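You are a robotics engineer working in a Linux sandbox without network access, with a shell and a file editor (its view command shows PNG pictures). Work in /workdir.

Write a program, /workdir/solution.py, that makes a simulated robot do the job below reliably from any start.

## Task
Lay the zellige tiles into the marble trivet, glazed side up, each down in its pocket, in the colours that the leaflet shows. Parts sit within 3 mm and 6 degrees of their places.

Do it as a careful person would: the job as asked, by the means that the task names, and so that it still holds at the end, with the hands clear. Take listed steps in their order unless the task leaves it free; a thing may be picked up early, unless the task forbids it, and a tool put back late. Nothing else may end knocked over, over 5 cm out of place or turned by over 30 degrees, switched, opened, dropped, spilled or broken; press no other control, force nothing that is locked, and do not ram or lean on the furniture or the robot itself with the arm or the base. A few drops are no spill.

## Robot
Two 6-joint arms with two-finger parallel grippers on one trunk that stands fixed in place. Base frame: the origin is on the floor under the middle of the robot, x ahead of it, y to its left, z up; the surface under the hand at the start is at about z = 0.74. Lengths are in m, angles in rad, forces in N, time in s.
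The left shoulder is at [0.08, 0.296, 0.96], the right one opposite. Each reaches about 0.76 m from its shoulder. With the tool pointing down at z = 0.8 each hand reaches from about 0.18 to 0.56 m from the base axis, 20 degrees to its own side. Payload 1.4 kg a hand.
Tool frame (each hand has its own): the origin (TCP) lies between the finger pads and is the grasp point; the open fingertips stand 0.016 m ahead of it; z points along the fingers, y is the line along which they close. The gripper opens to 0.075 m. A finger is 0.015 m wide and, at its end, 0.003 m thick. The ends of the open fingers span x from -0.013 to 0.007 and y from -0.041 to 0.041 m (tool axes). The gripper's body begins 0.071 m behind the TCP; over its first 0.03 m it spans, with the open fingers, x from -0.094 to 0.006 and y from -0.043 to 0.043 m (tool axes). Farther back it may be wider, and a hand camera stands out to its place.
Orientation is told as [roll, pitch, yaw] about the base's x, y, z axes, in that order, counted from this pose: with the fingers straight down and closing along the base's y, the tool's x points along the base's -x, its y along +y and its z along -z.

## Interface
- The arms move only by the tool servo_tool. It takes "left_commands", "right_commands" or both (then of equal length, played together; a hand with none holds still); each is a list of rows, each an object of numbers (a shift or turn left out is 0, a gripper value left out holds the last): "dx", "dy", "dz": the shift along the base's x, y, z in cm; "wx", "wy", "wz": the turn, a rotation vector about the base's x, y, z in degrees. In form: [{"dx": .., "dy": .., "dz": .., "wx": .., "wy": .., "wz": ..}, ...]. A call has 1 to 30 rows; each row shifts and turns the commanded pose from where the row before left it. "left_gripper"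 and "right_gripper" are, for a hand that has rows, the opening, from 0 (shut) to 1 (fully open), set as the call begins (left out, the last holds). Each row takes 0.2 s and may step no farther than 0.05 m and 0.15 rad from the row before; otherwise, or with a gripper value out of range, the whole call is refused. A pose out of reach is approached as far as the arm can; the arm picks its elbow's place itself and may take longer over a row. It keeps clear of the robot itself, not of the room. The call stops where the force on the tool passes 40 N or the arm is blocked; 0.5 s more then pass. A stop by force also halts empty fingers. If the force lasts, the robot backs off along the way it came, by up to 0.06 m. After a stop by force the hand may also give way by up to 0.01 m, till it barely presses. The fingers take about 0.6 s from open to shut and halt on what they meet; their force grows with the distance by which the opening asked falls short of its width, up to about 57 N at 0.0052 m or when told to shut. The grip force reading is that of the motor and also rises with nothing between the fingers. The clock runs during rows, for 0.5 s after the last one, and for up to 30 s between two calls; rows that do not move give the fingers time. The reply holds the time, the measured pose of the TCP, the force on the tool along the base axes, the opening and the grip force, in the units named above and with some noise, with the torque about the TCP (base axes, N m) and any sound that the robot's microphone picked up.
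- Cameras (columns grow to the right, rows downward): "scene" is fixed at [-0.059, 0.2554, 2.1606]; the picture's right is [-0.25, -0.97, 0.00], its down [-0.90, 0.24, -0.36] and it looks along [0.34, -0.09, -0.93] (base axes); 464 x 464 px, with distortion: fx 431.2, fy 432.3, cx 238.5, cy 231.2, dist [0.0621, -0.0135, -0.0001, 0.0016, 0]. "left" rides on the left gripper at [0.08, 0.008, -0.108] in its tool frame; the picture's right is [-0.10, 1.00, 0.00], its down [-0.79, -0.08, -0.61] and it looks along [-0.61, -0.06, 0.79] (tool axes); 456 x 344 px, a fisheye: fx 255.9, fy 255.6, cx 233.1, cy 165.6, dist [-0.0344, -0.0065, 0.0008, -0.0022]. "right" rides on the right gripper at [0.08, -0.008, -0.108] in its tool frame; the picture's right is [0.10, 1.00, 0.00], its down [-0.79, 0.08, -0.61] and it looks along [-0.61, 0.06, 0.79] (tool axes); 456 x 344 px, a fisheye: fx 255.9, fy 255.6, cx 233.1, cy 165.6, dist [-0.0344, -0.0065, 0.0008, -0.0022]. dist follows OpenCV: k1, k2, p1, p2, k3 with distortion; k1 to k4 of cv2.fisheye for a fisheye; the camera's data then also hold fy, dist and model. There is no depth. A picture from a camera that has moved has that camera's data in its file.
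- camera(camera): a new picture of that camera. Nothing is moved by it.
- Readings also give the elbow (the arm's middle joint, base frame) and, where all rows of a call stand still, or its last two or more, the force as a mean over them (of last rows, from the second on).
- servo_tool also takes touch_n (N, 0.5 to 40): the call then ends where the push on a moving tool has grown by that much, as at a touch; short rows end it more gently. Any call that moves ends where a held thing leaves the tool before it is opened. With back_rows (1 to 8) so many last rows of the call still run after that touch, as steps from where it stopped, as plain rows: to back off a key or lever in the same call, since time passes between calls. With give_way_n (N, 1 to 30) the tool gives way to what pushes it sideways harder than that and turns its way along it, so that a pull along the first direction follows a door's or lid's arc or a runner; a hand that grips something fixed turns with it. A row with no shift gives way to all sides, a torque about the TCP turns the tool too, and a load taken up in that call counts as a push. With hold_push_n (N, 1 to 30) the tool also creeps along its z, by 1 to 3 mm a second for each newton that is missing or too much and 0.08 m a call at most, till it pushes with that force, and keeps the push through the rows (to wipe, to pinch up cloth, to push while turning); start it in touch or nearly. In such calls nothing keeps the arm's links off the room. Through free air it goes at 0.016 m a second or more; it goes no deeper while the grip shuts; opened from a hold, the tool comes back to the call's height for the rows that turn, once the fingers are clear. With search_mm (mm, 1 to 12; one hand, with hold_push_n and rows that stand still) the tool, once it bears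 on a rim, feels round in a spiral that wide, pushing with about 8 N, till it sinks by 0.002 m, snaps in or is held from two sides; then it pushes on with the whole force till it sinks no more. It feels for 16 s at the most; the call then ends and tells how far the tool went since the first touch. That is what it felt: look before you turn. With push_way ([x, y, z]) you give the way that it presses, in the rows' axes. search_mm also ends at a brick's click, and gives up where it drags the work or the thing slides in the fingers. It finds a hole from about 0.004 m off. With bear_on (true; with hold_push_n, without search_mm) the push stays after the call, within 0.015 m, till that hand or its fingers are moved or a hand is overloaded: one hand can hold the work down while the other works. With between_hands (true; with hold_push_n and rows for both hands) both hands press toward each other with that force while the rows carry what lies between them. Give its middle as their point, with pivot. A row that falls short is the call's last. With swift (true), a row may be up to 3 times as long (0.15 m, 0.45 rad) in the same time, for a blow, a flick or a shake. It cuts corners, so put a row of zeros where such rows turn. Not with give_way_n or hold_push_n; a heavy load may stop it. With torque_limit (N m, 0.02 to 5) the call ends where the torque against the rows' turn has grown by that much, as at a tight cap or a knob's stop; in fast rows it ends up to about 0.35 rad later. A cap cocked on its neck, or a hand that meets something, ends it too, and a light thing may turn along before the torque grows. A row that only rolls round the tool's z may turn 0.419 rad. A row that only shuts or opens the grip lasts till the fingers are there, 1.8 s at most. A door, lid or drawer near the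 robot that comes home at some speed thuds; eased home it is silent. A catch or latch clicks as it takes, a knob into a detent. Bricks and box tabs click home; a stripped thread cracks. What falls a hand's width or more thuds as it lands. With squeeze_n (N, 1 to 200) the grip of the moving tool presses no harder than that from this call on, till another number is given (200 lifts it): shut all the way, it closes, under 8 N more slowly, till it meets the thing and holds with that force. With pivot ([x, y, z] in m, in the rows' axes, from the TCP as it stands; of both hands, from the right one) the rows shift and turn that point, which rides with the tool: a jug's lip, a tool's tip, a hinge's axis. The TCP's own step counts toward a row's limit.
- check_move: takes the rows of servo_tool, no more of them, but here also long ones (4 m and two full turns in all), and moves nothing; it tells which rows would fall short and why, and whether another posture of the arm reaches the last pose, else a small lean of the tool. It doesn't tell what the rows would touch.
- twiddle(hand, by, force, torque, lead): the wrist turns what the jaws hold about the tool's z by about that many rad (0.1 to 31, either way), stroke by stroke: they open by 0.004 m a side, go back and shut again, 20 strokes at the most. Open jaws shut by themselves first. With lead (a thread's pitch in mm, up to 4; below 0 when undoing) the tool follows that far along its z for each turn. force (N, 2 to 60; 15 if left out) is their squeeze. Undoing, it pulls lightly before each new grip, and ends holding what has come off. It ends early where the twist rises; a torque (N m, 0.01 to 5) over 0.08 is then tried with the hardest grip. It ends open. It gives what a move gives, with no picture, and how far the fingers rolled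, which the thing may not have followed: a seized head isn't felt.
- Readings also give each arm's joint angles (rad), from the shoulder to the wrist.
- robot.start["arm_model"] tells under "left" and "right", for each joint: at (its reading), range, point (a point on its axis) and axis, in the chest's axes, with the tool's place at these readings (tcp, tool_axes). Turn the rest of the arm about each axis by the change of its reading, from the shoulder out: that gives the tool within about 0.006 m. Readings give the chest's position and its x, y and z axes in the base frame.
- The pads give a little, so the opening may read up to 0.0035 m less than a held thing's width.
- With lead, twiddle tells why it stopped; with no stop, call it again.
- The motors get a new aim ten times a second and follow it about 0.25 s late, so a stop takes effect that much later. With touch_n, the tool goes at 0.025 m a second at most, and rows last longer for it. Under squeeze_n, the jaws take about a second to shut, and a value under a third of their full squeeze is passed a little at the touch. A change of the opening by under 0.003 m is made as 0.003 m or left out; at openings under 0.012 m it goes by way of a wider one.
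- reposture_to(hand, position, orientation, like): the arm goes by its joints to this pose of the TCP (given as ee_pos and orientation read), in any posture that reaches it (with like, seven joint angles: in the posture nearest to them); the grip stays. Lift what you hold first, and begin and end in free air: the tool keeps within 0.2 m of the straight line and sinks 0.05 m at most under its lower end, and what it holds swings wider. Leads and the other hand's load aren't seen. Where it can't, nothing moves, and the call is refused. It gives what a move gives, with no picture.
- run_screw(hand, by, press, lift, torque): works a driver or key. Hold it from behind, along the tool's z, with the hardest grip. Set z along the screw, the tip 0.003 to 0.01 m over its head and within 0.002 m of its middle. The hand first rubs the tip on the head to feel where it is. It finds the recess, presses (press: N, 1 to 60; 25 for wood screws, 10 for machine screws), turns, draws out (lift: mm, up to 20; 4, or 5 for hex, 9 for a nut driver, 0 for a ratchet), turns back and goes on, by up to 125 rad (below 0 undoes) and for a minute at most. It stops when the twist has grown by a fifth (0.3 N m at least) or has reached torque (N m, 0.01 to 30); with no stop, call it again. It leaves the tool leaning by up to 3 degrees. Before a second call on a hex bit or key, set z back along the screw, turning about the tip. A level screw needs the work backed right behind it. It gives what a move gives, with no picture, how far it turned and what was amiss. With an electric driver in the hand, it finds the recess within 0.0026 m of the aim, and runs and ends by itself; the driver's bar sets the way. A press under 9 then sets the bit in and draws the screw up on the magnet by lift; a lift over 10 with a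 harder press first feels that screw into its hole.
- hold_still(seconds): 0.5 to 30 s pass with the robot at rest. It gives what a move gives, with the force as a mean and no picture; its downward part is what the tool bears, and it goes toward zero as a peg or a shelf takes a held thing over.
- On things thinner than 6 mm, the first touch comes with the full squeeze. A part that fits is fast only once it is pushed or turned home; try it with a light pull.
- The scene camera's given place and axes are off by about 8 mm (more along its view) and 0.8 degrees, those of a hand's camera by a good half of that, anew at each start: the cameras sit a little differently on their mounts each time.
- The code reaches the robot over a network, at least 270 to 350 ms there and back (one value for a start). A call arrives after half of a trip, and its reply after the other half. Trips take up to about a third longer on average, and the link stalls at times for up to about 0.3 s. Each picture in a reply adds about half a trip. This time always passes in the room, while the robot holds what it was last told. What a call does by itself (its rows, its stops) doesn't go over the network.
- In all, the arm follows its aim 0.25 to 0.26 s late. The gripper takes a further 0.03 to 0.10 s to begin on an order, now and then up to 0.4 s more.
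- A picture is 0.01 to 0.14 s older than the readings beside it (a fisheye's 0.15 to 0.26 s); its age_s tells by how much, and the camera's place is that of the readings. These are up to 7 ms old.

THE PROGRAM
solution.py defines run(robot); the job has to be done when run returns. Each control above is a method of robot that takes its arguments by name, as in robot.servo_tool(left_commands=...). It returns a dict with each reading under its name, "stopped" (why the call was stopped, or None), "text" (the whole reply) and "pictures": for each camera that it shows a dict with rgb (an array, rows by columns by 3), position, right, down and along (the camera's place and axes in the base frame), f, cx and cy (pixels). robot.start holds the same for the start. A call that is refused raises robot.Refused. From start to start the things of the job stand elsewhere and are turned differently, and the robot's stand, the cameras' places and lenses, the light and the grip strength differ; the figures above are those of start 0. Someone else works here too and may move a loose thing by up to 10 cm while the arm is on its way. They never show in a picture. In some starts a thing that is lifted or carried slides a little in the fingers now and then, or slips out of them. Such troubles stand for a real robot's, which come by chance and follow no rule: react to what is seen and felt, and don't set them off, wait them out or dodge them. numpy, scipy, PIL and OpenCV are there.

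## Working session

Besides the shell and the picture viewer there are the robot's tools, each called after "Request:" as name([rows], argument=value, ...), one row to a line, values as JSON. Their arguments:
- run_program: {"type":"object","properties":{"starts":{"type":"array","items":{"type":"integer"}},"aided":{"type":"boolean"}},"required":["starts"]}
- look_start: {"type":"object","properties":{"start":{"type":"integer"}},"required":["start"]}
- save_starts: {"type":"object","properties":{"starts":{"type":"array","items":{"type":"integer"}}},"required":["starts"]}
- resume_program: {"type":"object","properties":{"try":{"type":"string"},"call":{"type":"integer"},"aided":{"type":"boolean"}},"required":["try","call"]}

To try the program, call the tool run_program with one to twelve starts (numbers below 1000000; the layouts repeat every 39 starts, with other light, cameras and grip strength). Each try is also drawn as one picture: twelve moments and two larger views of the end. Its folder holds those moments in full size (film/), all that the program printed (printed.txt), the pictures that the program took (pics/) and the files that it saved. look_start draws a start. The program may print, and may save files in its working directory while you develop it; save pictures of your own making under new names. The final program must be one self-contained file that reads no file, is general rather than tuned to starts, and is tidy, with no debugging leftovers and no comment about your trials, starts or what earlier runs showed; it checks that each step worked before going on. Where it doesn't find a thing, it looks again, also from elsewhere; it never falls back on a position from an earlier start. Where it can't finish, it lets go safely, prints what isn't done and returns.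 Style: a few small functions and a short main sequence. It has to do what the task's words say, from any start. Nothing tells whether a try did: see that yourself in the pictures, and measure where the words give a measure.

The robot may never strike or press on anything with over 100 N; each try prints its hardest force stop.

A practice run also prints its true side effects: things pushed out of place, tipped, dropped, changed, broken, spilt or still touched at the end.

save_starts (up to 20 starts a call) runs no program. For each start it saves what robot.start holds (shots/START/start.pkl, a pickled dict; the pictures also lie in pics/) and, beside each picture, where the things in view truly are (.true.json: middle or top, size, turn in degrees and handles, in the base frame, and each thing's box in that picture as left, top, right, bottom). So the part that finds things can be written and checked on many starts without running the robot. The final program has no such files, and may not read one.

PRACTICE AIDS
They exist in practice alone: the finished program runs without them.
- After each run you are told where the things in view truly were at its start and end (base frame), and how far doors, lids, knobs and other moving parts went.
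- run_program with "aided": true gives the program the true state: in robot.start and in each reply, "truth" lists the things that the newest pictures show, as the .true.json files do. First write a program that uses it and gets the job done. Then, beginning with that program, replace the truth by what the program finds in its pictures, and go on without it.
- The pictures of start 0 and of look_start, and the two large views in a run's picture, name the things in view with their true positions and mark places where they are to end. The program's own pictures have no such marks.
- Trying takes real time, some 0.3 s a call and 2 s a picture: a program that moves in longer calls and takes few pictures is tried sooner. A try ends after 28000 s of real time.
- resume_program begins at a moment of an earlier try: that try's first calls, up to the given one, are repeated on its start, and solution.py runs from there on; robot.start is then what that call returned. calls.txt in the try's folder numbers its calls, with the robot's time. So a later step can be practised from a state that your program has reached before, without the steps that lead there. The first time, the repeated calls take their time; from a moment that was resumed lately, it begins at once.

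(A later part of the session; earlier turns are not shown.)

```bash
cd /workdir && cat src/c_find.py
```

```text
# ---------------------------------------------------------------- finding tiles

WORKTOP = (0.16, 0.78, -0.74, 0.76)
# For each glaze and the bare clay, the mix of log red, green and blue that is lower on it than around it.
CONTRAST = {"red": (-1, 1, 0), "blue": (1, 0, -1), "green": (1, -1, 0), "yellow": (0, -1, 1), "black": (1, 0, 0),
            "bare": (-1, 1, 0)}
KINDS = [(shape, colour) for shape, colour, _, _ in LEAFLET] + [("overturned " + shape, "bare") for shape in SHAPES]
TILE_LINES = {shape: [polygon_edges(lifted(grown(outline, -inset), -depth), 3 * MM) for inset, depth in PROFILE]
              for shape, outline in OUTLINE.items()}
TILTS = [tilt * DEG * np.array([0, 0, 0, np.cos(way), np.sin(way), 0]) for tilt, count in ((11, 6), (22, 12), (33, 16))
         for way in np.arange(count) * 2 * np.pi / count]


def lines_in_sight(view, shape, T, foot=True):
    """Those of a tile's edges that the camera sees."""
    if shape not in SHAPES:
        return moved_edges(lines_in_sight(view, shape.removeprefix("overturned "), T @ OVER), OVER)
    top, glaze, waist, bottom = TILE_LINES[shape]
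    eye = apply(inv(T), view.camera[:3, 3])

    def facing(edges, slope=0.0):
        rays = eye - edges[:, 0]
        share = (rays * (edges[:, 2] - (0, 0, slope))).sum(1) / np.linalg.norm(rays, axis=1)
        if "star" not in shape or eye[2] < 30 * MM:
            return share
        x, y, _ = (edges[:, 0] - 0.6 * rays * edges[:, 0, 2:] / rays[:, 2:]).T
        behind = np.hypot(x, y) * np.cos(abs(wrap(np.arctan2(y, x), np.pi / 4)) - np.pi / 4) < 0.73 * OUTLINE[shape][0, 0]
        return np.where(behind, 0, share)

    side, slope, below = facing(waist), facing(waist, 0.7), eye[2] < -THICK
    return np.concatenate([top[(eye[2] > 0) | (facing(top) > 0)], glaze[facing(glaze) > 0.12],
                           waist[foot & ((side > 0.4) & (slope < 0) | below & (side < 0) & (slope > 0))],
                           bottom[foot & (below | (facing(bottom, 0.7) > 0))]])


def line_match(view, shape, T, foot=True, grain=None, shifts=np.zeros((1, 2))):
    """The length of a tile's edges in the picture, and how much of it the picture bears out at each of some shifts."""
    edges = lines_in_sight(view, shape, T, foot)
    uv, ahead = view.pixels(apply(T, np.array([edges[:, 0], edges[:, 0] + 3 * MM * edges[:, 1]])))
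    way = (ahead - uv) @ (1, 1j) * view.shows(uv) + 1e-9
    seen, wanted = sample(view.grain if grain is None else grain, uv + shifts[:, None]), way**2 / abs(way)
    return abs(way).sum(), seen[..., 0] @ wanted.real + seen[..., 1] @ wanted.imag


def match_tile(view, shape, T, reach, foot=True):
    """As match_edges, for changes of colour of any kind."""
    edges = lines_in_sight(view, shape, T, foot)
    uv, normal = edges_in_picture(view, edges, T)
    along = 1.5 * normal[:, None, ::-1] * (1, -1)
    logs = logs_of(sum(sample(view.rgb, across(uv, normal, reach) + k * along) for k in (-1, 0, 1)) / 3)
    offset, change = peak(np.linalg.norm(logs[:, 2:] - logs[:, :-2], axis=2), reach)
    visible = view.shows(uv + 2 * normal) & view.shows(uv - 2 * normal)
    found = visible & (change > 0.03)
    return view, edges[found, 0], (uv + normal * offset[:, None])[found], normal[found], visible.sum()


def search_tile(view, shape, guesses, reach, prior, foot=True, tries=3):
    """Shifts each guess by up to reach pixels to where it fits best, and refines the best ones, held by prior(guess).

    Returns the best pose, how much speaks for it, and how clearly its edges show (0 to 1)."""
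    shifts, grain = np.mgrid[-reach:reach + 1:2, -reach:reach + 1:2].reshape(2, -1).T, cv2.GaussianBlur(view.grain, (0, 0), 1.2)
    starts, fits = [], []
    for T in guesses:
        length, shown = line_match(view, shape, T, foot, grain, shifts)
        uv = view.pixels(T[:3, 3] + [(0, 0, 0), (MM, 0, 0), (0, MM, 0)])
        starts.append((shown.max() - 0.3 * length, shifted(T, *MM * np.linalg.solve((uv[1:] - uv[0]).T, shifts[shown.argmax()]))))
    for _, T in sorted(starts, key=first, reverse=True)[:tries]:
        T, _ = fit_edges(lambda T, reach: [match_tile(view, shape, T, reach, foot)], T, (4, 3, 2, 1.5), prior(T))
        length, (shown,) = line_match(view, shape, T, foot)
        fits.append((T, shown - 0.3 * length, shown / length))
    return best_fit(fits)


def best_fit(fits):
    return max(fits, key=lambda fit: fit[1])


def first(row):
    return row[0]


def turned(T, by, count=1):
    return [T @ level((0, 0, 0), k * by) for k in sorted(range(-count, count + 1), key=abs)]


def lying_fit(view, tile):
    """As search_tile, for a tile that lies level or leans a little on something."""
    guesses = turned(level(tile.pose[:3, 3], yaw_of(tile.pose)), 10 * DEG, 9 if tile.stands else 1)
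    flat, ray = search_tile(view, tile.shape, guesses, 26, lambda T: upright(T, 4 * MM)), (view.camera - tile.pose)[:3, 3]
    guesses = [stepped(T, tilt) for T in guesses for tilt in TILTS]
    tilted = search_tile(view, tile.shape, [T for T in guesses if T[:3, 2] @ ray > 0.25 * np.linalg.norm(ray)], 26,
                         lambda T: near_to(T, 4 * MM, 10 * DEG), tries=5)
    return tilted if tilted[1] > 1.04 * flat[1] and 6.5 * DEG < tilt_of(tilted[0]) < 45 * DEG else flat


def standing_fit(view, tile):
    """As search_tile, for a tile that stands on one of its sides, or on the slope of its foot."""
    hull = cv2.convexHull(np.float32(OUTLINE[tile.shape]))[:, 0]
    sides = {round(np.arctan2(y, x) / DEG) % round(SYMMETRY[tile.shape] / DEG) for x, y in np.roll(hull, -1, 0) - hull}
    fits = []
    for tilt, headings in itertools.product((58, 90), np.arange(0, 360, 12).reshape(3, -1) * DEG):
        guesses = [level(tile.middle, heading) @ pose(turn=(tilt * DEG, 0, 0)) @ level((0, 0, THICK / 2), -side * DEG)
                   for side in sides for heading in headings]
        fits.append(search_tile(view, tile.shape, guesses, 26, lambda T: near_to(T, (5 * MM, 5 * MM, 2 * MM), 4 * DEG), tries=2))
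    return best_fit((T, support, clear) if stands_out(view, Tile(*tile.kind, T)) > 0.15 else (T, 0, 0) for T, support, clear in fits)


def close_fit(view, tile):
    """The pose of a tile from one slanting view, and how clearly it shows."""
    lying = lying_fit(view, tile)
    standing = standing_fit(view, tile) if tile.shape in SHAPES else lying
    return (standing if standing[1] > (1.05 if tile.stands else 1.3) * lying[1] and standing[2] > 0.55 else lying)[::2]


def quality(view, points):
    """How much a view tells about level things at these points: most when they are near and right below."""
    rays = view.camera[:3, 3] - points
    length = np.linalg.norm(rays, axis=-1)
    return np.maximum(rays[..., 2] / length - 0.5, 0) / length**2


def best_views(views, point, count=3):
    ring = point + lifted(OUTLINE["large star"])
    worth = [quality(view, point) * view.shows(view.pixels(ring)).mean() ** 3 for view in views]
    return [views[k] for k in np.argsort(worth)[::-1][:count] if worth[k] >= 0.1 * max(worth)]


def worktop_grid(cell):
    x, y = np.meshgrid(np.arange(*WORKTOP[:2], cell), np.arange(*WORKTOP[2:], cell), indexing="ij")
    return np.stack([x, y, np.full_like(x, TRIVET_Z)], -1)


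def glaze_spots(views, trivet, cell=2 * MM):
    """For each colour, the places that look like that glaze, the likeliest first."""
    grid, total, maps = worktop_grid(cell), 1e-3, dict.fromkeys(CONTRAST, 0)
    grid[outside(trivet, grid) < 0, 2] += 15 * MM
    for view in views:
        logs, shown = view.from_above(logs_of(view.rgb), grid)
        r, g, b = np.moveaxis(logs, -1, 0)
        around = cv2.morphologyEx(np.where(shown, r, -3), cv2.MORPH_CLOSE, np.ones((25, 25)))
        margins = {"red": np.minimum(r - g - 0.5, b - g + 0.45), "blue": np.minimum(b - r - 0.25, b - g),
                   "green": np.minimum(g - r - 0.22, g - b), "yellow": np.minimum(g - b - 0.55, g - r + 0.5),
                   "black": np.minimum(around - r - 0.55, 0.3 - np.ptp(logs, axis=2)),
                   "bare": 2 * np.minimum(0.1 - abs(r - g - 0.32), 0.14 - abs(g - b - 0.26))}
        weight = shown * quality(view, grid)
        total = total + weight
        for colour, margin in margins.items():
            maps[colour] = maps[colour] + weight * np.clip(0.5 + margin / 0.2, 0, 1)
    spots = {}
    for colour, summed in maps.items():
        seen = cv2.GaussianBlur(summed / total, (0, 0), 8 * MM / cell)
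        peaks = (seen > 0.2) & (seen == cv2.dilate(seen, np.ones((17, 17))))
        spots[colour] = grid[peaks][np.argsort(-seen[peaks])]
    return spots


def stands_out(view, tile):
    """How much more the tile's glaze looks like its colour than a ring around it does."""
    def logs_at(points, least=0.7):
        uv = view.pixels(apply(tile.pose, points))
        return logs_of(sample(view.rgb, uv))[view.shows(uv)] if len(uv) and view.shows(uv).mean() > least else np.zeros((1, 3))

    points, _, outward = np.moveaxis(TILE_LINES[tile.shape][0], 1, 0)
    glaze, ring = np.r_[0.8 * points, 0.45 * points], points + 10 * MM * outward
    if tile.stands:  # its upper side shows a strip of glaze and one of bare clay
        rays = apply(inv(tile.pose), view.camera[:3, 3]) - points
        side = points[(rays * outward).sum(1) > 0.3 * np.linalg.norm(rays, axis=1)]
        if not 0.2 < np.percentile(logs_at(side - (0, 0, 12 * MM)) @ (1, -1, 0), 60) < 0.6:
            return 0
        glaze = np.r_[side - (0, 0, 3 * MM), side - (0, 0, 6 * MM)]
        ring = np.r_[ring + (0, 0, 10 * MM), ring - (0, 0, THICK + 10 * MM)]
    glaze, ring = logs_at(glaze) @ CONTRAST[tile.colour], logs_at(ring, 0.5) @ CONTRAST[tile.colour]
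    return np.median(ring) - np.percentile(glaze, 75) if min(len(glaze), len(ring)) > 1 else 0


def identify(views, colour, spot):
    """The tile of that colour that fits best at a spot, and how sure that is."""
    def best_of(view, fit_for):
        shape, T, _, clear = max(((shape, *fit_for(shape)) for shape, glaze in KINDS if glaze == colour), key=lambda fit: fit[2])
        tile = Tile(shape, colour, T)
        return tile, max(clear, 0) * stands_out(view, tile), clear

    finds = [best_of(view, lambda shape: search_tile(
        view, shape, [level(spot, yaw) for yaw in np.arange(0, SYMMETRY[shape], 15 * DEG)], 10, lambda T: upright(T, MM), tries=2))
        for view in views]
    if colour != "bare" and max(clear for *_, clear in finds) < 0.68:
        standing = [best_of(view, lambda shape: standing_fit(view, Tile(shape, colour, pose(spot)))) for view in views]
        finds += [(tile, 0.5 * sure) for tile, sure, clear in standing if clear > 0.58]
    return best_fit(finds)[:2]


# ---------------------------------------------------------------- finding the trivet

POCKET_EDGES = [polygon_edges(pocket.outline, 4 * MM) for pocket in all_pockets()]
RIM_EDGES = polygon_edges(lifted(RIM), 8 * MM) * np.array([1, 1, -1])[:, None]


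def fit_trivet(views, T, pockets, reaches, prior=lambda T: []):
    """The trivet's pose from its rim, its empty pockets and the tiles that lie in it."""
    rims = np.concatenate([RIM_EDGES] + [edges for edges, pocket in zip(POCKET_EDGES, pockets) if not pocket.filled])

    def laid(view, pocket, T, reach):
        _, points, goal, normal, shown = match_tile(view, pocket.shape, T @ pocket.seat, reach, foot=False)
        return view, apply(pocket.seat, points[::2]), goal[::2], normal[::2], shown / 2

    def match(T, reach):
        return [match_edges(view, rims, T, reach) for view in views] + [
            laid(view, pocket, T, reach) for view in views for pocket in pockets if pocket.filled]

    return fit_edges(match, T, reaches, prior)


def search_trivet(view, T, pockets):
    """The trivet's pose in one view, within some millimetres of T; and how well it fits."""
    lines = [moved_edges(TILE_LINES[p.shape][0], p.seat) if p.filled else edges for edges, p in zip(POCKET_EDGES, pockets)]
    points, along, _ = np.moveaxis(np.concatenate([RIM_EDGES] + lines), 1, 0)
    uv, ahead = view.pixels(apply(T, np.array([points, points + MM * along])))
    way = ((ahead - uv) @ (1, 1j))[view.shows(uv)]
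    shifts = np.mgrid[-7:7.1, -7:7.1, -4.5:4.6:1.5].reshape(3, -1).T * MM
    grain = cv2.GaussianBlur(view.grain, (0, 0), 1.5) * view.free[..., None]
    seen = sample(grain, view.pixels(apply(T, points[view.shows(uv)]) + shifts[:, None])) @ (1, 1j)
    guess = shifted(T, *shifts[(seen @ (abs(way) / way) ** 2).real.argmax()])
    return fit_trivet([view], guess, pockets, (5, 3.5, 2.5, 2), near_to(guess, 0.5 * MM, 0.05 * DEG))


def trivet_guesses(view, cell=2.5 * MM):
    """Poses at which the pattern of pockets, darker than the marble, matches the picture best."""
    grid = worktop_grid(cell)
    grey, shown = view.from_above(np.log(view.grey + 10), grid)
    shown = shown.astype(np.float32)
    mean = cv2.GaussianBlur(grey * shown, (0, 0), 6) / (cv2.GaussianBlur(shown, (0, 0), 6) + 1e-6)
    dark, half, found = np.clip(mean - grey, -0.2, 0.2) * shown, 72, []
    for yaw in np.arange(0, 45, 3) * DEG:
        pattern = np.zeros((2 * half + 1, 2 * half + 1), np.float32)
        for pocket in all_pockets()[:17]:
            corners = apply(level((0, 0, 0), yaw), pocket.outline)[:, 1::-1] / cell + half
            cv2.fillPoly(pattern, [np.round(16 * corners).astype(np.int32)], 1, shift=4)
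        score = cv2.filter2D(dark, -1, pattern - cv2.GaussianBlur(pattern, (0, 0), 6), borderType=cv2.BORDER_CONSTANT)
        found.append((level(grid.reshape(-1, 3)[score.argmax()], yaw), score.max()))
    return [best_fit(found)[0] @ level((0, 0, 0), k * np.pi / 4) for k in range(4)]


def find_trivet(view, pockets):
    """The trivet's pose and how well it fits, with no guess given."""
    return best_fit(fit_trivet([view], guess, pockets, (7, 5, 4, 3, 2, 1.5)) for guess in trivet_guesses(view))


def offset_in(view, pocket, trivet):
    """How far from its seat a pocket's tile shows in a view (of no matter how far away); infinite if it does not."""
    seat = trivet @ pocket.seat
    T, _, clear = search_tile(view, pocket.shape, [seat], 8, lambda T: upright(T, 0.05 * MM), foot=False)
    return apart(T, seat) + 0.02 * abs(wrap(yaw_of(T) - yaw_of(seat))) if clear > 0.35 else np.inf


def is_laid(view, pocket, trivet):
    return offset_in(view, pocket, trivet) < 3.5 * MM and stands_out(view, Tile(*pocket.kind, trivet @ pocket.seat)) > 0.2
```

```bash
cd /workdir && cat src/d_arm.py src/e_plan.py
```

```text
# ---------------------------------------------------------------- moving the arms

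FULL_OPENING = 75 * MM
LOWEST = np.array([-2.0, -1.5, 0.55, -1.4, -1.47, -1.9])
HIGHEST = np.array([2.0, 2.0, 2.95, 1.4, 1.47, 1.9])
OVERRUN = np.array([0.04, 0.04, 0.15, 0.11, 0.04, 0.12])  # how far a correction may take the joints beyond these
TIP = np.array([0, 0, 16 * MM])
TRAVEL_Z = 0.805  # of the fingertips
CAMERA_BOX = np.array(list(itertools.product((0.06, 0.1), (-0.03, 0.03), (-0.125, -0.1))))
BODY_BOX = np.array(list(itertools.product((-0.094, 0.006), (-0.055, 0.055), (-0.15, -0.071))))
KNUCKLES = np.array([(x, y * s, z) for x, y, z in ((0.007, 0.05, -0.09), (0.007, 0.05, -0.045), (-0.085, 0.04, -0.071))
                     for s in (1, -1)])


class Trouble(Exception):
    """A step did not go as it should."""


def as_row(step):
    return dict(zip(("dx", "dy", "dz", "wx", "wy", "wz"), np.r_[step[:3] * 100, step[3:] / DEG].tolist()))


def lowest(tool):
    """The height of the lowest point of the hand, or of a tile in it."""
    return apply(tool, np.r_[CAMERA_BOX, BODY_BOX, TIP + lifted(OUTLINE["petal"], 8 * MM)])[:, 2].min()


def footing(side, errors):
    """The shift and tilt of an arm's foot."""
    foot = np.array([0.06, 0.3 * side, 0.96])
    return pose(foot + errors[6:9], (*errors[9:11], 0)) @ pose(-foot)


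def true_tool(side, reading, errors):
    """The tool's true pose, given the offsets of the six joints and of the arm's foot."""
    return footing(side, errors) @ tool_for(side, joints_for(side, reading)[0] + errors[:6])


class Arm:
    """One arm. Its poses are true ones; only what is read from and told to the robot is in the motors' terms."""

    def __init__(self, robot, name):
        self.robot, self.name, self.side = robot, name, 1 if name == "left" else -1
        self.errors = np.r_[np.zeros(9), 0.2 * DEG * self.side, -0.85 * DEG]
        self.mount, self.white = nominal_mount(self.side), np.full(3, 255.0)
        self.give = 0.7 * MM  # how much higher than read the fingers are when they bear on something
        self.parked = tool_pose((0.28, 0.38 * self.side, 0.94))
        self.read(robot.start)
        self.told, self.mishaps = self.reading.copy(), []

    def call(self, control, **arguments):
        try:
            return getattr(self.robot, control)(**arguments)
        except self.robot.Refused as refusal:
            raise Trouble(f"{control} was refused: {refusal}") from refusal

    def read(self, reply):
        turn = Rotation.from_euler("xyz", reply[self.name + "_orientation"]).as_matrix()
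        self.reading = pose(reply[self.name + "_ee_pos"], turn) @ DOWN
        self.opening = reply[self.name + "_width"]
        self.reply = reply

    @property
    def tool(self):
        return true_tool(self.side, self.reading, self.errors)

    @property
    def aim(self):
        return true_tool(self.side, self.told, self.errors)

    def joints(self, T):
        angles, spare = joints_for(self.side, inv(footing(self.side, self.errors)) @ T)
        return angles - self.errors[:6], spare

    def reaches(self, T):
        """Whether the joints allow a pose, with the hand clear of the robot's own body."""
        angles, spare = self.joints(T)
        if spare <= 0 or (angles < LOWEST).any() or (angles > HIGHEST).any():
            return False
        told = tool_for(self.side, angles)
        camera = apply(told, CAMERA_BOX)
        clears_foot = np.hypot(*(camera.mean(0)[:2] - (0.06, 0.3 * self.side))) > 0.1
        clears_shelf = (camera[:, 0].min() > 0.177 or camera[:, 2].min() > 0.86) and apply(told, KNUCKLES)[:, 0].min() > 0.168
        return clears_foot and clears_shelf

    def heading_to(self, point):
        return np.arctan2(point[1] - 0.3 * self.side, point[0] - 0.06)

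    def shyness(self, T):
        """About how often something has gone wrong in a pose like this."""
        return sum(np.exp(-np.sum((step_to(P, T) / np.repeat([0.05, 0.4], 3)) ** 2)) for P in self.mishaps)

    def overstretch(self, T):
        return max(0, LOWEST[2] - OVERRUN[2] - self.joints(T)[0][2])

    def in_motor_terms(self, T):
        angles = self.joints(T)[0] + self.overstretch(T) * np.array([0, -0.5, 1, -0.5, 0, 0])
        return tool_for(self.side, np.clip(angles, LOWEST - OVERRUN, HIGHEST + OVERRUN))

    def reset(self, T):
        """Goes to a pose whatever the arm was told before."""
        self.told = self.in_motor_terms(T)
        angles = Rotation.from_matrix((self.told @ DOWN)[:3, :3]).as_euler("xyz")
        self.read(self.call("reposture_to", hand=self.name, position=self.told[:3, 3].tolist(), orientation=angles.tolist()))

    def line(self, T, pace=30 * MM):
        aim = self.aim
        step = step_to(aim, T)
        count = int(max(np.linalg.norm(step[:3]) / pace, np.linalg.norm(step[3:]) / 0.12)) + 1
        return [stepped(aim, step * (k + 1) / count) for k in range(count)]

    def arc(self, T):
        """A way on which the joints turn evenly, but which neither sags nor swings out to the back."""
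        aim = self.aim
        start, end = joints_for(self.side, aim)[0], joints_for(self.side, T)[0]
        count = int(max(abs(end - start).sum() / 0.13, 1.3 * len(self.line(T))))
        path = []
        for s in np.arange(1, count + 1) / count:
            P = tool_for(self.side, (1 - s) * start + s * end)
            back = (1 - s) * aim[0, 3] + s * T[0, 3] - min(0.05, apart(aim, T) / 4) * np.sin(np.pi * s)
            low = (1 - s) * lowest(aim) + s * lowest(T)
            path.append(shifted(P, x=min(0, max(back, 0.42) - P[0, 3]), z=max(0, low - lowest(P))))
        return path

    def follow(self, path, rest=0, **options):
        for k in range(0, max(len(path), 1), 24):
            play({self: path[k:k + 24]}, rest * (k + 24 >= len(path)), **options)

    def aim_for(self, T):
        """The aim that makes up for how far the tool stands off its present one."""
        return stepped(self.aim, step_to(self.tool, T))

    def steer(self, T, rest=1, **options):
        self.follow(self.line(self.aim_for(T), 6 * MM), rest, **options)

    def approach(self, T):
        """Bobs up and comes down to a pose: on a like way the joints' friction acts alike."""
        aim = self.aim_for(T)
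        self.follow(self.line(shifted(aim, z=10 * MM)) + [shifted(aim, z=z * MM) for z in (16, 16, 12, 8, 4, 0)], rest=1)

    def push_down(self, rows=10, force=6):
        """Sinks till the tool bears on something."""
        self.follow([], rest=rows, hold_push_n=force, push_way=[0, 0, -1])
        self.told[2, 3] = self.reading[2, 3] - force * 0.6 * MM

    def rise(self, height=TRAVEL_Z, **options):
        """Goes straight up till the fingertips are at that height."""
        aim = self.aim
        self.follow(self.line(shifted(aim, z=max(0, height - apply(aim, TIP)[2])), 15 * MM), **options)

    def retreat(self):
        """Goes up and toward the middle of its reach, also from where the way straight up is barred."""
        with contextlib.suppress(Trouble):
            self.rise()
        way = (0.4, 0.3 * self.side) - self.tool[:2, 3]
        goal = shifted(self.tool, *way / max(1, np.hypot(*way) / 0.06), max(0, 0.85 - apply(self.tool, TIP)[2]))
        with contextlib.suppress(Trouble):
            self.follow(self.line(self.aim_for(goal), 15 * MM), rest=2)
        self.reset(goal)

    def travel(self, T, rest=4, **options):
        """Goes to a pose over the top of whatever lies on the table."""
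        if self.overstretch(T):
            raise Trouble(f"the {self.name} hand does not reach that far")
        if apply(self.tool, TIP)[2] < TRAVEL_Z - 8 * MM:
            self.rise()
        above = shifted(T, z=max(0, TRAVEL_Z - apply(T, TIP)[2]))
        self.follow(self.arc(above) + [shifted(T, z=(above - T)[2, 3] * s) for s in (0.5, 0)], rest, **options)
        if np.linalg.norm(step_to(self.tool, T)[:3]) > 20 * MM:
            raise Trouble(f"the {self.name} hand did not get where it was sent")

    def park(self):
        if apart(self.aim, self.parked) > 0.02:
            self.travel(self.parked, rest=0)

    def look(self):
        view = View(self.call("camera", camera=self.name)["pictures"][self.name], self.white)
        view.camera, view.reading, view.opening = self.tool @ self.mount, self.reading, self.opening
        hide_hand(view, self.tool, self.opening)
        return view


def one_row(start, end):
    """As far as a row gets from one pose toward another."""
    step = step_to(start, end)
    return stepped(start, step / max(1, np.linalg.norm(step[:3]) / 0.049, np.linalg.norm(step[3:]) / 0.148))


def play(paths, rest=0, opening=None, **options):
    """Runs paths of equal length, one for each arm, and lets the arms settle for some rows."""
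    ways = {arm: list(itertools.accumulate(map(arm.in_motor_terms, path), one_row, initial=arm.told))
            for arm, path in paths.items()}
    for arm, way in ways.items():
        options[arm.name + "_commands"] = [as_row(step_to(a, b)) for a, b in zip(way, way[1:])] + [{"dx": 0.0}] * rest
        if opening is not None:
            options[arm.name + "_gripper"] = float(np.clip(opening / FULL_OPENING, 0, 1))
    reply = arm.call("servo_tool", **options)
    stopped = reply["stopped"] or next((line for line in reply["text"].splitlines() if "out of reach" in line), None)
    for arm, way in ways.items():
        arm.read(reply)
        arm.told = arm.reading.copy() if stopped else way[-1]
    if stopped:
        raise Trouble(stopped)


# ---------------------------------------------------------------- calibrating on the trivet

def viewpoints(arm, spot, count):
    """Reachable poses, as unlike each other as can be, from which the camera sees a spot."""
    ahead = arm.heading_to(spot)
    poses = [level((*spot[:2], z), ahead + turn * DEG) @ pose((-back, 0, 0)) @ tool_pose((0, 0, 0), aside * DEG, lean * DEG)
             for z in (0.85, 0.9) for back in (0.03, 0.08, 0.14, 0.2) for turn in (0, -35, 35, -70, 70)
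             for aside in (0, -25, 25) for lean in (0, 15, 30)]
    seen = [apply(inv(T @ arm.mount), spot) for T in poses]
    poses = [T for T, (x, y, z) in zip(poses, seen) if -0.5 < y / z < 0 and abs(x / z) < 0.45
             and arm.reaches(T) and abs(arm.joints(T)[0][5]) < 1.7 and arm.shyness(T) < 0.5]
    if len(poses) < count:
        raise Trouble(f"the {arm.name} hand cannot get a view of the trivet")
    angles, chosen = np.array([arm.joints(T)[0] for T in poses]), [0]
    while len(chosen) < count:
        chosen.append(np.linalg.norm(angles[:, None] - angles[chosen], axis=2).min(1).argmax())
    return [poses[k] for k in sorted(chosen, key=lambda k: angles[k, 5])]


def calibrate(sightings, trivet):
    """Sets the arms' errors so that all sightings (reading, trivet's pose from the tool) agree; returns its pose."""
    usual = np.array([np.r_[arm.errors, 0, 0] for arm in sightings])
    spread = np.array([2 * DEG] * 6 + [6 * MM, 6 * MM, 3 * MM] + [0.3 * DEG] * 2 + [0.4 * DEG] * 2)

    def unpack(p):
        return level((*p[:2], TRIVET_Z), p[2]), zip(sightings, usual + p[3:].reshape(usual.shape) * spread)

    def misses(p):
        T, arms = unpack(p)
        found = [step_to(T, true_tool(arm.side, reading, e) @ pose(turn=(*e[11:], 0)) @ seen)
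                 for arm, e in arms for reading, seen in sightings[arm]]
        return np.r_[np.ravel(np.divide(found, [MM] * 3 + [0.15 * DEG] * 3)), p[3:]]

    fit = least_squares(misses, np.r_[trivet[:2, 3], yaw_of(trivet), np.zeros(usual.size)], loss="soft_l1", f_scale=2)
    if np.percentile(abs(fit.fun), 95) > 4:
        raise Trouble("the views of the trivet do not agree")
    trivet, arms = unpack(fit.x)
    for arm, e in arms:
        arm.errors, arm.mount = e[:11], pose(turn=(*e[11:], 0)) @ arm.mount
    return trivet


def study_trivet(arm, trivet):
    """Looks at the trivet from several sides: finds the camera's mount and white, and returns the sightings."""
    views = []
    for T in viewpoints(arm, trivet[:3, 3], 6):
        arm.travel(T, rest=5, opening=45 * MM)
        views.append(arm.look())
    mounts = sorted((find_mount(view.lens, arm.side, view.opening) for view in views), key=lambda fit: -fit[1])[:3]
    if mounts[0][1] < 0.6:
        raise Trouble(f"the {arm.name} hand's fingers are not seen well")
    arm.mount = stepped(arm.mount, np.median([step_to(arm.mount, mount) for mount, _ in mounts], 0))
    sightings, whites = [], []
    for view in views:
        T, share = find_trivet(view, all_pockets())
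        T = facing_as(T, trivet)
        if share > 0.65 and abs(wrap(yaw_of(trivet) - yaw_of(T))) < 15 * DEG:
            sightings.append((view.reading, arm.mount @ inv(view.camera) @ T))
            uv = view.pixels(apply(T, RIM_EDGES[:, 0] * 0.93))
            whites += list(sample(view.rgb, uv)[view.shows(uv)])
    if len(sightings) < 3:
        raise Trouble(f"the {arm.name} hand does not see the trivet well")
    arm.white = arm.white * np.median(whites, 0)
    return sightings


# ---------------------------------------------------------------- choosing grips

# The ways to hold each shape: the hand's heading on the tile, the width between the fingers, and whether that is firm.
HOLDS = {"petal": [(0, 30 * MM, True), (50.2 * DEG, 43.5 * MM, False), (-50.2 * DEG, 43.5 * MM, False)],
         "diamond": [(32.2 * DEG, 28.8 * MM, True), (-32.2 * DEG, 28.8 * MM, True)],
         "large star": [(22.5 * DEG, 49.5 * MM, True)], "small star": [(22.5 * DEG, 37 * MM, True)]}
LEANS = np.array([0, 10, 20, 27, 31, 34, 38, 42, 46, -10, -20]) * DEG


def tips_at(position, yaw, lean):
    """The tool pose that brings the lowest corners of the fingers down to a point."""
    return level(position, yaw) @ tool_pose(7 * MM * np.sin([lean, 0, abs(lean)]), 0, lean) @ pose(-TIP)


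def can_work(arm, tool, floor=TRIVET_Z + PROUD):
    """Whether the arm reaches a pose and the space above it, with its hand clear of whatever is as high as the floor."""
    return (tool[1, 3] * arm.side > -0.16 and apply(tool, np.r_[CAMERA_BOX, BODY_BOX])[:, 2].min() > floor + 4.5 * MM
            and arm.reaches(tool) and arm.reaches(shifted(tool, z=0.05)))


def clears_leaflet(tool):
    """The leaflet stands right behind the rearmost tiles and leans back."""
    x, _, z = apply(tool, BODY_BOX).T
    return tool[0, 3] < 0.46 or (x - tool[0, 3] < 0.75 * (z - TABLE_Z) + 10 * MM).all()


def nears_shelf(tool):
    """Close behind the rearmost tiles at the right, a shelf begins at the height of the wrist."""
    ahead, left, _ = apply(tool, (-TCP_ASIDE, 0, -TCP_AHEAD)) - tool[:3, 3]
    return tool[0, 3] > 0.5 and tool[1, 3] < -0.3 and ahead > -15 * MM and left < 40 * MM


def top_points(shape, T):
    rim = TILE_LINES[shape][0][:, 0]
    return apply(T, np.r_[rim, 0.6 * rim[::2]])


class Grip:
    """One way for one arm to hold a tile."""

    def __init__(self, arm, shape, heading, width, firm, lean):
        self.arm, self.width, self.firm, self.lean = arm, width, firm, lean
        self.bite = (8 if shape in SHAPES else 13) * MM  # how far the fingers reach down the tile's sides
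        self.hold = tips_at((0, 0, -self.bite), heading, lean)  # the tool in the tile's frame
        self.cost = 8 * (not firm) + (abs(lean - 8 * DEG) / (20 * DEG)) ** 3

    def room(self, T, obstacles):
        """The least gap between any of these points and the backs of the fingers, shut on a tile at T."""
        x, y, z = apply(inv(T @ self.hold), obstacles).T
        up = TIP[2] - z
        beside = (up > -2 * MM) & (x < 10 * MM) & (x > -9 * MM - 0.8 * up)
        return np.min(abs(y[beside]) - self.width / 2 - 2.6 * MM - 0.14 * up[beside], initial=1)

    def works(self, T, obstacles):
        tool = T @ self.hold
        under_camera = np.hypot(*(obstacles - apply(tool, CAMERA_BOX.mean(0)))[:, :2].T) < 75 * MM
        floor = obstacles[under_camera, 2].max(initial=T[2, 3] - MM)
        return can_work(self.arm, tool, floor) and clears_leaflet(tool) and self.room(T, obstacles) > 3 * MM

    def strain(self, T):
        """How near the arm comes to the ends of its reach and of its wrist's turns, to the shelf and to its mishaps."""
        tool = T @ self.hold
        *_, elbow, _, bend, roll = self.arm.joints(tool)[0]
        return 4 * max(0, 0.9 - elbow) + 0.3 * bend**2 + 0.1 * roll**2 + 3 * nears_shelf(tool) + 2.5 * self.arm.shyness(tool)


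def options(grips, shape, T, obstacles):
    """For each grip that works on a tile at T: its strain there, and the tile's pose that goes with it."""
    found = {grip: [(grip.strain(P), P) for P in alike(shape, T) if grip.works(P, obstacles)] for grip in grips}
    return {grip: min(rows, key=first) for grip, rows in found.items() if rows}


def cheapest(takes, puts):
    """Of the grips that work at both ends of a move, the best: cost, grip, and the tile's poses before and after."""
    moves = [(grip.cost + takes[grip][0] + puts[grip][0], grip, takes[grip][1], puts[grip][1]) for grip in takes if grip in puts]
    return min(moves, key=first, default=(99, None, None, None))


def slanting_view(arms, point):
    """An arm, and a pose from which its camera sees a point from close by at a slant."""
    views, slants = [], ((38, 55), (25, 55), (10, 40), (-5, 25), (42, 68))
    for arm, turn, aside, (lean, slant) in itertools.product(arms, np.arange(-90, 91, 30), (0, -0.05, 0.05), slants):
        tool = tips_at((0, aside, TRAVEL_Z), 0, lean * DEG)
        x, _, z = (tool @ arm.mount)[:3, 3]
        tool = shifted(tool, x=-x - (z - point[2]) * np.tan(slant * DEG))
        tool = level((*point[:2], 0), arm.heading_to(point) + turn * DEG) @ tool
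        if can_work(arm, tool) and can_work(arm, shifted(tool, x=-14 * MM)):
            cost = abs(turn) / 30 + 40 * abs(aside) - lean / 30 + abs(slant - 54) / 6 + 4 * (slant > 60) - arm.side * point[1]
            views.append((cost + 5 * arm.shyness(tool), arm, tool))
    if not views:
        raise Trouble("a tile lies out of reach")
    return min(views, key=first)[1:]
```

```bash
cd /workdir && cat dev.py; cat z8.py z9.py; cat tr.sh; cat rp.py
```

```text
# ================= development hooks
import pickle, time, traceback, sys
np.set_printoptions(precision=1, suppress=True, linewidth=200)
U = np.array([1e3] * 3 + [1 / DEG] * 3)
LOG, VIEWS, STATE = [], [], {'calls': 0, 'troubles': 0, 'truth': None, 't': 0}
MAX_TROUBLES = 40
_out = open('trace.txt', 'w')
def say(*a): print(*a, file=_out, flush=True)
def wrapfn(owner, name, after=None, before=None):
    f = owner[name] if isinstance(owner, dict) else getattr(owner, name)
    def g(*a, **k):
        c = before(*a, **k) if before else None
        r = f(*a, **k)
        if after: after(r, c, *a, **k)
        return r
    owner.__setitem__(name, g) if isinstance(owner, dict) else setattr(owner, name, g)
def _look(v, c, arm):
    v.index = len(VIEWS); v.truth = STATE['truth']
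    lens = dict(v.lens); lens['rgb'] = cv2.imencode('.png', np.asarray(v.lens['rgb']))[1]
    VIEWS.append(dict(lens=lens, camera=v.camera, tool=arm.tool, opening=arm.opening, white=arm.white, side=arm.side, reading=arm.reading,
                      truth=STATE['truth'], t=STATE['t'], call=STATE['calls'], who=sys._getframe(2).f_code.co_name))
wrapfn(Arm, 'look', _look)
def P(T): return f"{T[:3,3]*1e3} y{yaw_of(T)/DEG:.0f} t{tilt_of(T)/DEG:.0f}"
def vs_truth(view, shape, T):
    c = apply(T, (0, 0, -.0085)); ts = [t for t in view.truth or [] if t['name'][:-5] in shape and np.linalg.norm(c - t['centre']) < .03]
    return f" err{(c - ts[0]['centre'])*1e3} tilt {tilt_of(T)/DEG:.0f}/{ts[0]['tilt']}" if ts else ''
def _fit(r, c, view, shape, guesses, *a, **k):
    who = sys._getframe(2).f_code.co_name; T = guesses[0]
    if who in ('locate', 'see') or who == 'offset_in' and sys._getframe(3).f_code.co_name == 'lay':
        LOG.append(dict(kind=who, view=view.index, shape=shape, guess=T, T=r[0], share=r[2]))
        say(f'    {who} v{view.index} {r[2]:.2f}', step_to(T, r[0]) * U, vs_truth(view, shape, r[0]))
wrapfn(globals(), 'search_tile', _fit)
def _tf(r, c, view, tile):
    LOG.append(dict(kind='study', view=view.index, shape=tile.shape, colour=tile.colour, guess=tile.pose, T=r[0], share=r[1]))
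    say(f'  study v{view.index} {tile.colour} {tile.shape} {r[1]:.2f} {P(r[0])}', vs_truth(view, tile.shape, r[0]))
wrapfn(globals(), 'close_fit', _tf)
def _ft(r, c, views, T, pockets, *a, **k):
    if sys._getframe(2).f_code.co_name in ('search_trivet', 'locate_trivet'):
        LOG.append(dict(kind='trivet', views=[v.index for v in views], guess=T, T=r[0], share=r[1], filled=[p.filled for p in pockets]))
        say(f'    trivet {r[1]:.2f}', step_to(T, r[0]) * U)
wrapfn(globals(), 'fit_trivet', _ft)
def _lu(arm, locate, tol):
    misses = []
    def loc(view):
        g = locate(view); misses.append(step_to(g, arm.tool)[[0, 1, 2, 5]] * U[[0, 1, 2, 5]]); return g
    try: return _line_up(arm, loc, tol)
    finally: say('   lined', len(misses), f'el{arm.joints(arm.tool)[0][2]:.2f}', *misses)
_line_up, line_up = line_up, _lu
def _ins(load, seat_in, attempt):
    seats = []
    def f(view): seats.append(seat_in(view)); STATE['pose'] = load.pose; return seats[-1]
    r = _insert(load, f, attempt); say('   insert', r, step_to(seats[-1], STATE['pose']) * U, 'sunk', STATE['sunk'], f'give {load.arm.give*1e3:.1f} raised {load.raised*1e3:.1f} bite {-apply(inv(load.held), TIP)[2]*1e3:.1f}', 'F', np.array(load.arm.reply[load.arm.name + '_contact_force']), f'w{load.arm.opening*1e3:.1f}')
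    return r
_insert, Load.insert = Load.insert, _ins
wrapfn(Load, 'foot_is_hidden', lambda r, c, *a: STATE.__setitem__('sunk', r))
wrapfn(Job, 'pinch', lambda r, c, job, arm, goal: say(f'   pinch {arm.name} w{arm.opening*1e3:.1f} lean {tilt_of(arm.tool @ DOWN)/DEG:.0f}'))
wrapfn(globals(), 'feel_top', lambda r, c, grip, tile: say('   felt', f'{(tile.pose[2, 3] - c) * 1e3:.1f}', 'F', grip.arm.reply[grip.arm.name + '_contact_force'][2]), lambda grip, tile: tile.pose[2, 3])
wrapfn(Job, 'take', lambda r, c, job, grip, tile, T: say(f'   width {grip.arm.opening*1e3:.1f} held', step_to(inv(grip.hold), job.load.held)[:3] * 1e3),
       lambda job, grip, tile, T: say(f"t={STATE['t']:.0f} call {STATE['calls']} {grip.arm.name} lean {grip.lean/DEG:.0f} w{grip.width*1e3:.0f} {tile.colour} {tile.shape} {P(T)}"))
wrapfn(Job, 'lay', None, lambda job, seat, pocket: say('    ->', pocket.name, P(seat)))
wrapfn(Job, 'set_down', None, lambda job, spot: say('    -> table', P(spot)))
def _sv(r, c, job):
    LOG.append(dict(kind='survey', views=list(range(c, len(VIEWS))), trivet=job.trivet, filled=[p.filled for p in job.pockets], tiles=[vars(t).copy() for t in job.tiles]))
    say('survey: loose', len(job.tiles), 'laid', 19 - len(job.empty()), 'trivet', P(job.trivet), 'call', STATE['calls'], f'v{c}')
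    for t in job.tiles: say('      ', *t.kind[::-1], P(t.pose))
wrapfn(Job, 'survey', _sv, lambda job, *a, **k: len(VIEWS))
wrapfn(Job, 'slide_trivet', lambda r, c, job, goal, lift: say('slid', P(c), '->', P(job.trivet), 'goal', P(goal)), lambda job, goal, lift: job.trivet)
wrapfn(Job, 'get_bearings', lambda r, c, job: say('bearings', P(job.trivet), [np.r_[a.errors[:6] / DEG, a.errors[6:9] * 1e3, a.errors[9:] / DEG] for a in job.arms]))
_T = Trouble.__init__
def _ti(self, *a):
    _T(self, *a); say('!! TROUBLE', *a, 'call', STATE['calls']); STATE['troubles'] += 1
    if STATE['troubles'] > MAX_TROUBLES: raise RuntimeError('too many troubles')
Trouble.__init__ = _ti
MOVES = []
_play = play
def play(paths, rest=0, opening=None, **options):
    try: _play(paths, rest, opening, **options)
    finally:
        f = sys._getframe(1); who = []
        while f and len(who) < 5: who.append(f.f_code.co_name); f = f.f_back
        for arm, path in paths.items():
            r = arm.reply
            MOVES.append(dict(call=STATE['calls'], side=arm.side, n=len(path), rest=rest, aim=arm.aim, tool=arm.tool, told=arm.told, reading=arm.reading, who=who, t=r['time'], goal=STATE.get('goal'),
                              force=r[arm.name + '_contact_force'], w=arm.opening, q=r[arm.name + '_joint angles'], text=r['text'], options=options))
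wrapfn(Arm, 'steer', None, lambda arm, T, *a, **k: STATE.__setitem__('goal', T))
class Counted:
    def __init__(s, r): s._r = r; s.start = r.start; s.Refused = r.Refused
    def __getattr__(s, n):
        f = getattr(s._r, n)
        def g(**k):
            STATE['calls'] += 1; r = f(**k)
            STATE['rows'] = len(k.get('left_commands', k.get('right_commands', [])))
            if n == 'camera': STATE['truth'] = r.get('truth')
            STATE['t'] = r.get('time', STATE['t'])
            return r
        return g
_run = run
def run(robot):
    try: _run(Counted(robot))
    except Exception: say(traceback.format_exc()); print(traceback.format_exc()[-200:])
    finally: pickle.dump((LOG, VIEWS), open('log.pkl', 'wb')); pickle.dump(MOVES, open('moves.pkl', 'wb'))
DROPS = []
_carry = Load.carry_over
def _co(load, goal):
    STATE['carries'] = STATE.get('carries', 0) + 1
    if STATE['carries'] in STATE.get('drops', ()):
        arm = load.arm; arm.rise(); T = shifted(goal, z=45 * MM) @ inv(load.held); path = arm.arc(T)
        k = max(1, len(path) - 2 - STATE['carries'] % 4)
        arm.follow(path[:k]); say('   DROP at', P(load.pose)); arm.follow(path[k:] + path[-1:] * 2, opening=arm.opening + 12 * MM); arm.follow([], rest=4, opening=0)
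        STATE['troubles'] -= 1
        raise Trouble('dropped on purpose')
    _carry(load, goal)
Load.carry_over = _co
_run2 = run
def run(robot):
    STATE['drops'] = next((d for p, d in DROPS if np.linalg.norm(np.subtract(p, robot.start['left_ee_pos'])) < 1e-3), ())
    STATE['flips'] = next((d for p, d in FLIPS if np.linalg.norm(np.subtract(p, robot.start['left_ee_pos'])) < 1e-3), [])
    _run2(robot)
FLIPS = []
_adv = Job.advance
def _advance(job, kind):
    if not STATE['flips']: return _adv(job, kind)
    kind = STATE['flips'].pop(); tile = min((t for t in job.tiles if t.kind == kind), key=lambda t: abs(t.pose[0, 3] - .45))
    job.study(tile); job.turn_over(tile)
    arm = min(job.arms, key=lambda a: a.tool[2, 3])
    job.tiles.append(Tile(tile.shape, 'bare', level((*arm.tool[:2, 3], .76), 0)))
    if not STATE['flips']: STATE['troubles'] -= 1; raise Trouble('flipped on purpose')
Job.advance = _advance
wrapfn(Job, 'turn_over', lambda r, c, job, tile: say('   turned over', tile.name, *[P(a.tool @ DOWN) for a in job.arms]))
from off import *
import time,glob,sys
from multiprocessing import Pool
from rp import FakeRobot
def bare(view,tile):
    points,_,outward=np.moveaxis(TILE_LINES[tile.shape][0],1,0); rays=apply(inv(tile.pose),view.camera[:3,3])-points
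    seen=points[(rays*outward).sum(1)>.3*np.linalg.norm(rays,axis=1)]
    if not len(seen): return np.zeros(3)
    r,g,b=np.median(logs_of(sample(view.rgb,view.pixels(apply(tile.pose,seen-(0,0,12*MM))))),0); return np.array([r-g,g-b,r])*100
def one(views,trivet,filled,tag,old=None):
    job=Job(FakeRobot()); job.trivet=trivet
    for p,f in zip(job.pockets,filled or [False]*19): p.filled=f
    rec=[]
    idf=globals()['identify']
    import lib
    def ident(vs,colour,spot):
        t,s=_id(vs,colour,spot)
        if t and t.stands and s>.04: rec.append((t,s,[bare(v,t).round() for v in vs[:2]]))
        return t,s
    _id=lib.identify; lib.identify=ident
    t0=time.time(); job.find_tiles(views); dt=time.time()-t0; lib.identify=_id
    out=[f'{tag} {dt:.0f}s {len(job.tiles)} tiles'+(f' old {len(old)} lost '+str([o['name'] for o in old if all(apart(o['pose'],t.pose)>.012 or t.name!=o['name'] for t in job.tiles)]) if old is not None else '')]
    for t,s,b in rec: out.append(f"     {'TAKEN' if t in job.tiles else '     '} {t.name} {P(t.pose)} {s:.2f} out {outside(trivet,t.pose[:3,3])*1e3:.0f}")
    return out
def f(run):
    L,V=load(run); out=[]
    for s in [l for l in L if l['kind']=='survey'][:-1]:
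        out+=one([mkview(V[i]) for i in s['views']],s['trivet'],s['filled'],run+' v%d'%s['views'][0],s['tiles'])
    return out
def g(c):
    views=[mkview(d) for d in c['views']]
    filled=[any(is_laid(v,p,search_trivet(v,c['trivet'],all_pockets())[0]) for v in best_views(views,(c['trivet']@p.seat)[:3,3],2)) for p in all_pockets()]
    return one(views,c['trivet'],filled,f"{c['run']} {c['n']}")
with Pool(2) as p:
    if sys.argv[1]=='s': R=p.map(g,[c for c in pickle.load(open('standing.pkl','rb')) if c['n'] in (604,641,677,746,895,928,960,1277,261,342,384,426,550,104,234,81)])
    else: R=p.map(f,[d[5:] for d in sorted(glob.glob(f'runs/{sys.argv[1]}_*'))])
for o in R: print('\n'.join(o))
# close views: standing against lying
from off import *
import glob,sys
from multiprocessing import Pool
def g(c):
    if c['near'] is None or c['run']=='031_start15': return []
    v=mkview(c['close'][0]); p=np.array(c['near']+(.775 if outside(c['trivet'],np.array(c['near']+(.76,)))<0 else .76,))
    if not v.shows(v.pixels(p[None]))[0] or np.linalg.norm(v.camera[:3,3]-p)>.2: return []
    views=[mkview(d) for d in c['views']]; shape,colour=c['kind']
    s=[s for s in glaze_spots(views,c['trivet'])[colour] if np.hypot(*(s[:2]-c['near']))<.04][0]
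    t,_=identify(best_views(views,s),colour,s)
    l,st=lying_fit(v,t),standing_fit(v,t)
    return [f"{c['run'][-3:]} {c['n']} survey {P(t.pose)} L {l[1]:.0f} {l[2]:.2f} t{tilt_of(l[0])/DEG:.0f} S {st[1]:.0f} {st[2]:.2f} {P(st[0])} ratio {st[1]/l[1]:.2f}"]
def f(run):
    L,V=load(run); out=[]
    for s in [l for l in L if l['kind']=='study' and l['shape'] in SHAPES]:
        v=mkview(V[s['view']]); t=Tile(s['shape'],s['colour'],s['guess']); l,st=lying_fit(v,t),standing_fit(v,t)
        out.append((st[1]/l[1],st[2],l[2],run,s['view'],t.name,round(tilt_of(l[0])/DEG),round(tilt_of(st[0])/DEG)))
    return out
with Pool(2) as p:
    for o in p.map(g,pickle.load(open('standing.pkl','rb'))):
        for l in o: print(l)
    R=sorted(sum(p.map(f,[d[5:] for d in sorted(glob.glob('runs/03[56]_*'))]),[]),reverse=True); print(len(R))
    for r in R[:12]: print(np.round(r[:3],2).tolist(),*r[3:])
# usage: tr.sh run [context lines]
grep -v '^       \|^    trivet' runs/$1/trace.txt | grep -B${2:-4} TROUBLE | cut -c1-${3:-200}
# offline replay of a run without hooks, from its pictures
from off import *
import glob,json,os
def pics(run):
    fs=sorted(glob.glob(f'runs/{run}/pics/*.png'),key=lambda f:int(f.split('/')[-1].split('_')[0]))
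    return [f for f in fs if not f.split('/')[-1].startswith('000_')]
def picture(f):
    d=json.load(open(f[:-4]+'.json')); d['rgb']=cv2.imread(f)[...,::-1].copy(); return d
class FakeRobot:
    class Refused(Exception): pass
    start={n+k:v for n in('left','right') for k,v in (('_ee_pos',[.3,0,1]),('_orientation',[0,0,0]),('_width',.075))}
def view_of(job,f,opening):
    arm=job.arms['right' in f.split('/')[-1]]
    d=picture(f); arm.reading=View(d).camera@inv(nominal_mount(arm.side)); arm.opening=opening
    arm.call=lambda *a,**k:{'pictures':{arm.name:d}}
    v=arm.look(); v.f=f; v.arm=arm; v.n=int(f.split('/')[-1].split('_')[0]); return v
def bearings(run,verbose=True):
    job=Job(FakeRobot()); fs=pics(run); k=0
    while True:
        trivet,share=find_trivet(view_of(job,fs[k],.075),job.pockets); k+=1
        if share>.75: break
    S={}
    for arm in job.arms:
        views=[view_of(job,f,.045) for f in fs[k:k+6]]; k+=6
        it=iter(views); arm.look=lambda: next(it); arm.travel=lambda *a,**k:None
        if verbose:
            for v in views:
                m,s=find_mount(v.lens,arm.side,.045); print(arm.name,f'{s:.2f}',step_to(nominal_mount(arm.side),m)*U)
        S[arm]=study_trivet(arm,trivet); del arm.look
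    job.trivet=calibrate(S,trivet)
    if verbose: print(P(job.trivet),[np.r_[a.errors[:6]/DEG,a.errors[6:9]*1e3,a.errors[9:]/DEG] for a in job.arms],[len(s) for s in S.values()],[a.white for a in job.arms])
    job.fs=fs; job.k=k
    return job
def surveys(job):
    "index ranges of the surveys"
    out=[]; fs=job.fs
    R=[]
    for f in fs:
        d=json.load(open(f[:-4]+'.json')); side=-1 if 'right' in f.split('/')[-1] else 1
        u,_,v=np.linalg.svd(np.array([d['right'],d['down'],d['along']],float).T)
        R.append((side,pose(d['position'],u@v)@inv(nominal_mount(side))))
    for i in range(job.k,len(fs)-11):
        if all(R[i+j][0]==(1 if j<6 else -1) and abs(R[i+j][1][0,3]-SURVEY[j%6][0])<.03 and R[i+j][1][2,3]>.86 for j in range(12)): out.append(i)
    return out
if __name__=='__main__':
    import sys
    for run in sys.argv[1:]:
        job=bearings(run); print([job.fs[i].split('/')[-1] for i in surveys(job)])
def replay_survey(job,i,verbose=True):
    views=[view_of(job,f,.014) for f in job.fs[i:i+12]]
    for p in job.pockets: p.filled=False
    try: job.locate_trivet(best_views(views,job.trivet[:3,3]))
    except Trouble: pass
    for _ in range(2):
        for p in job.pockets:
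            best=best_views(views,(job.trivet@p.seat)[:3,3]); p.filled=any(is_laid(v,p,job.trivet) for v in best)
        job.locate_trivet(best_views(views,job.trivet[:3,3]))
    job.find_tiles(views)
    return views
def index_of(job,n): return next(i for i,f in enumerate(job.fs) if int(f.split('/')[-1].split('_')[0])==n)
```

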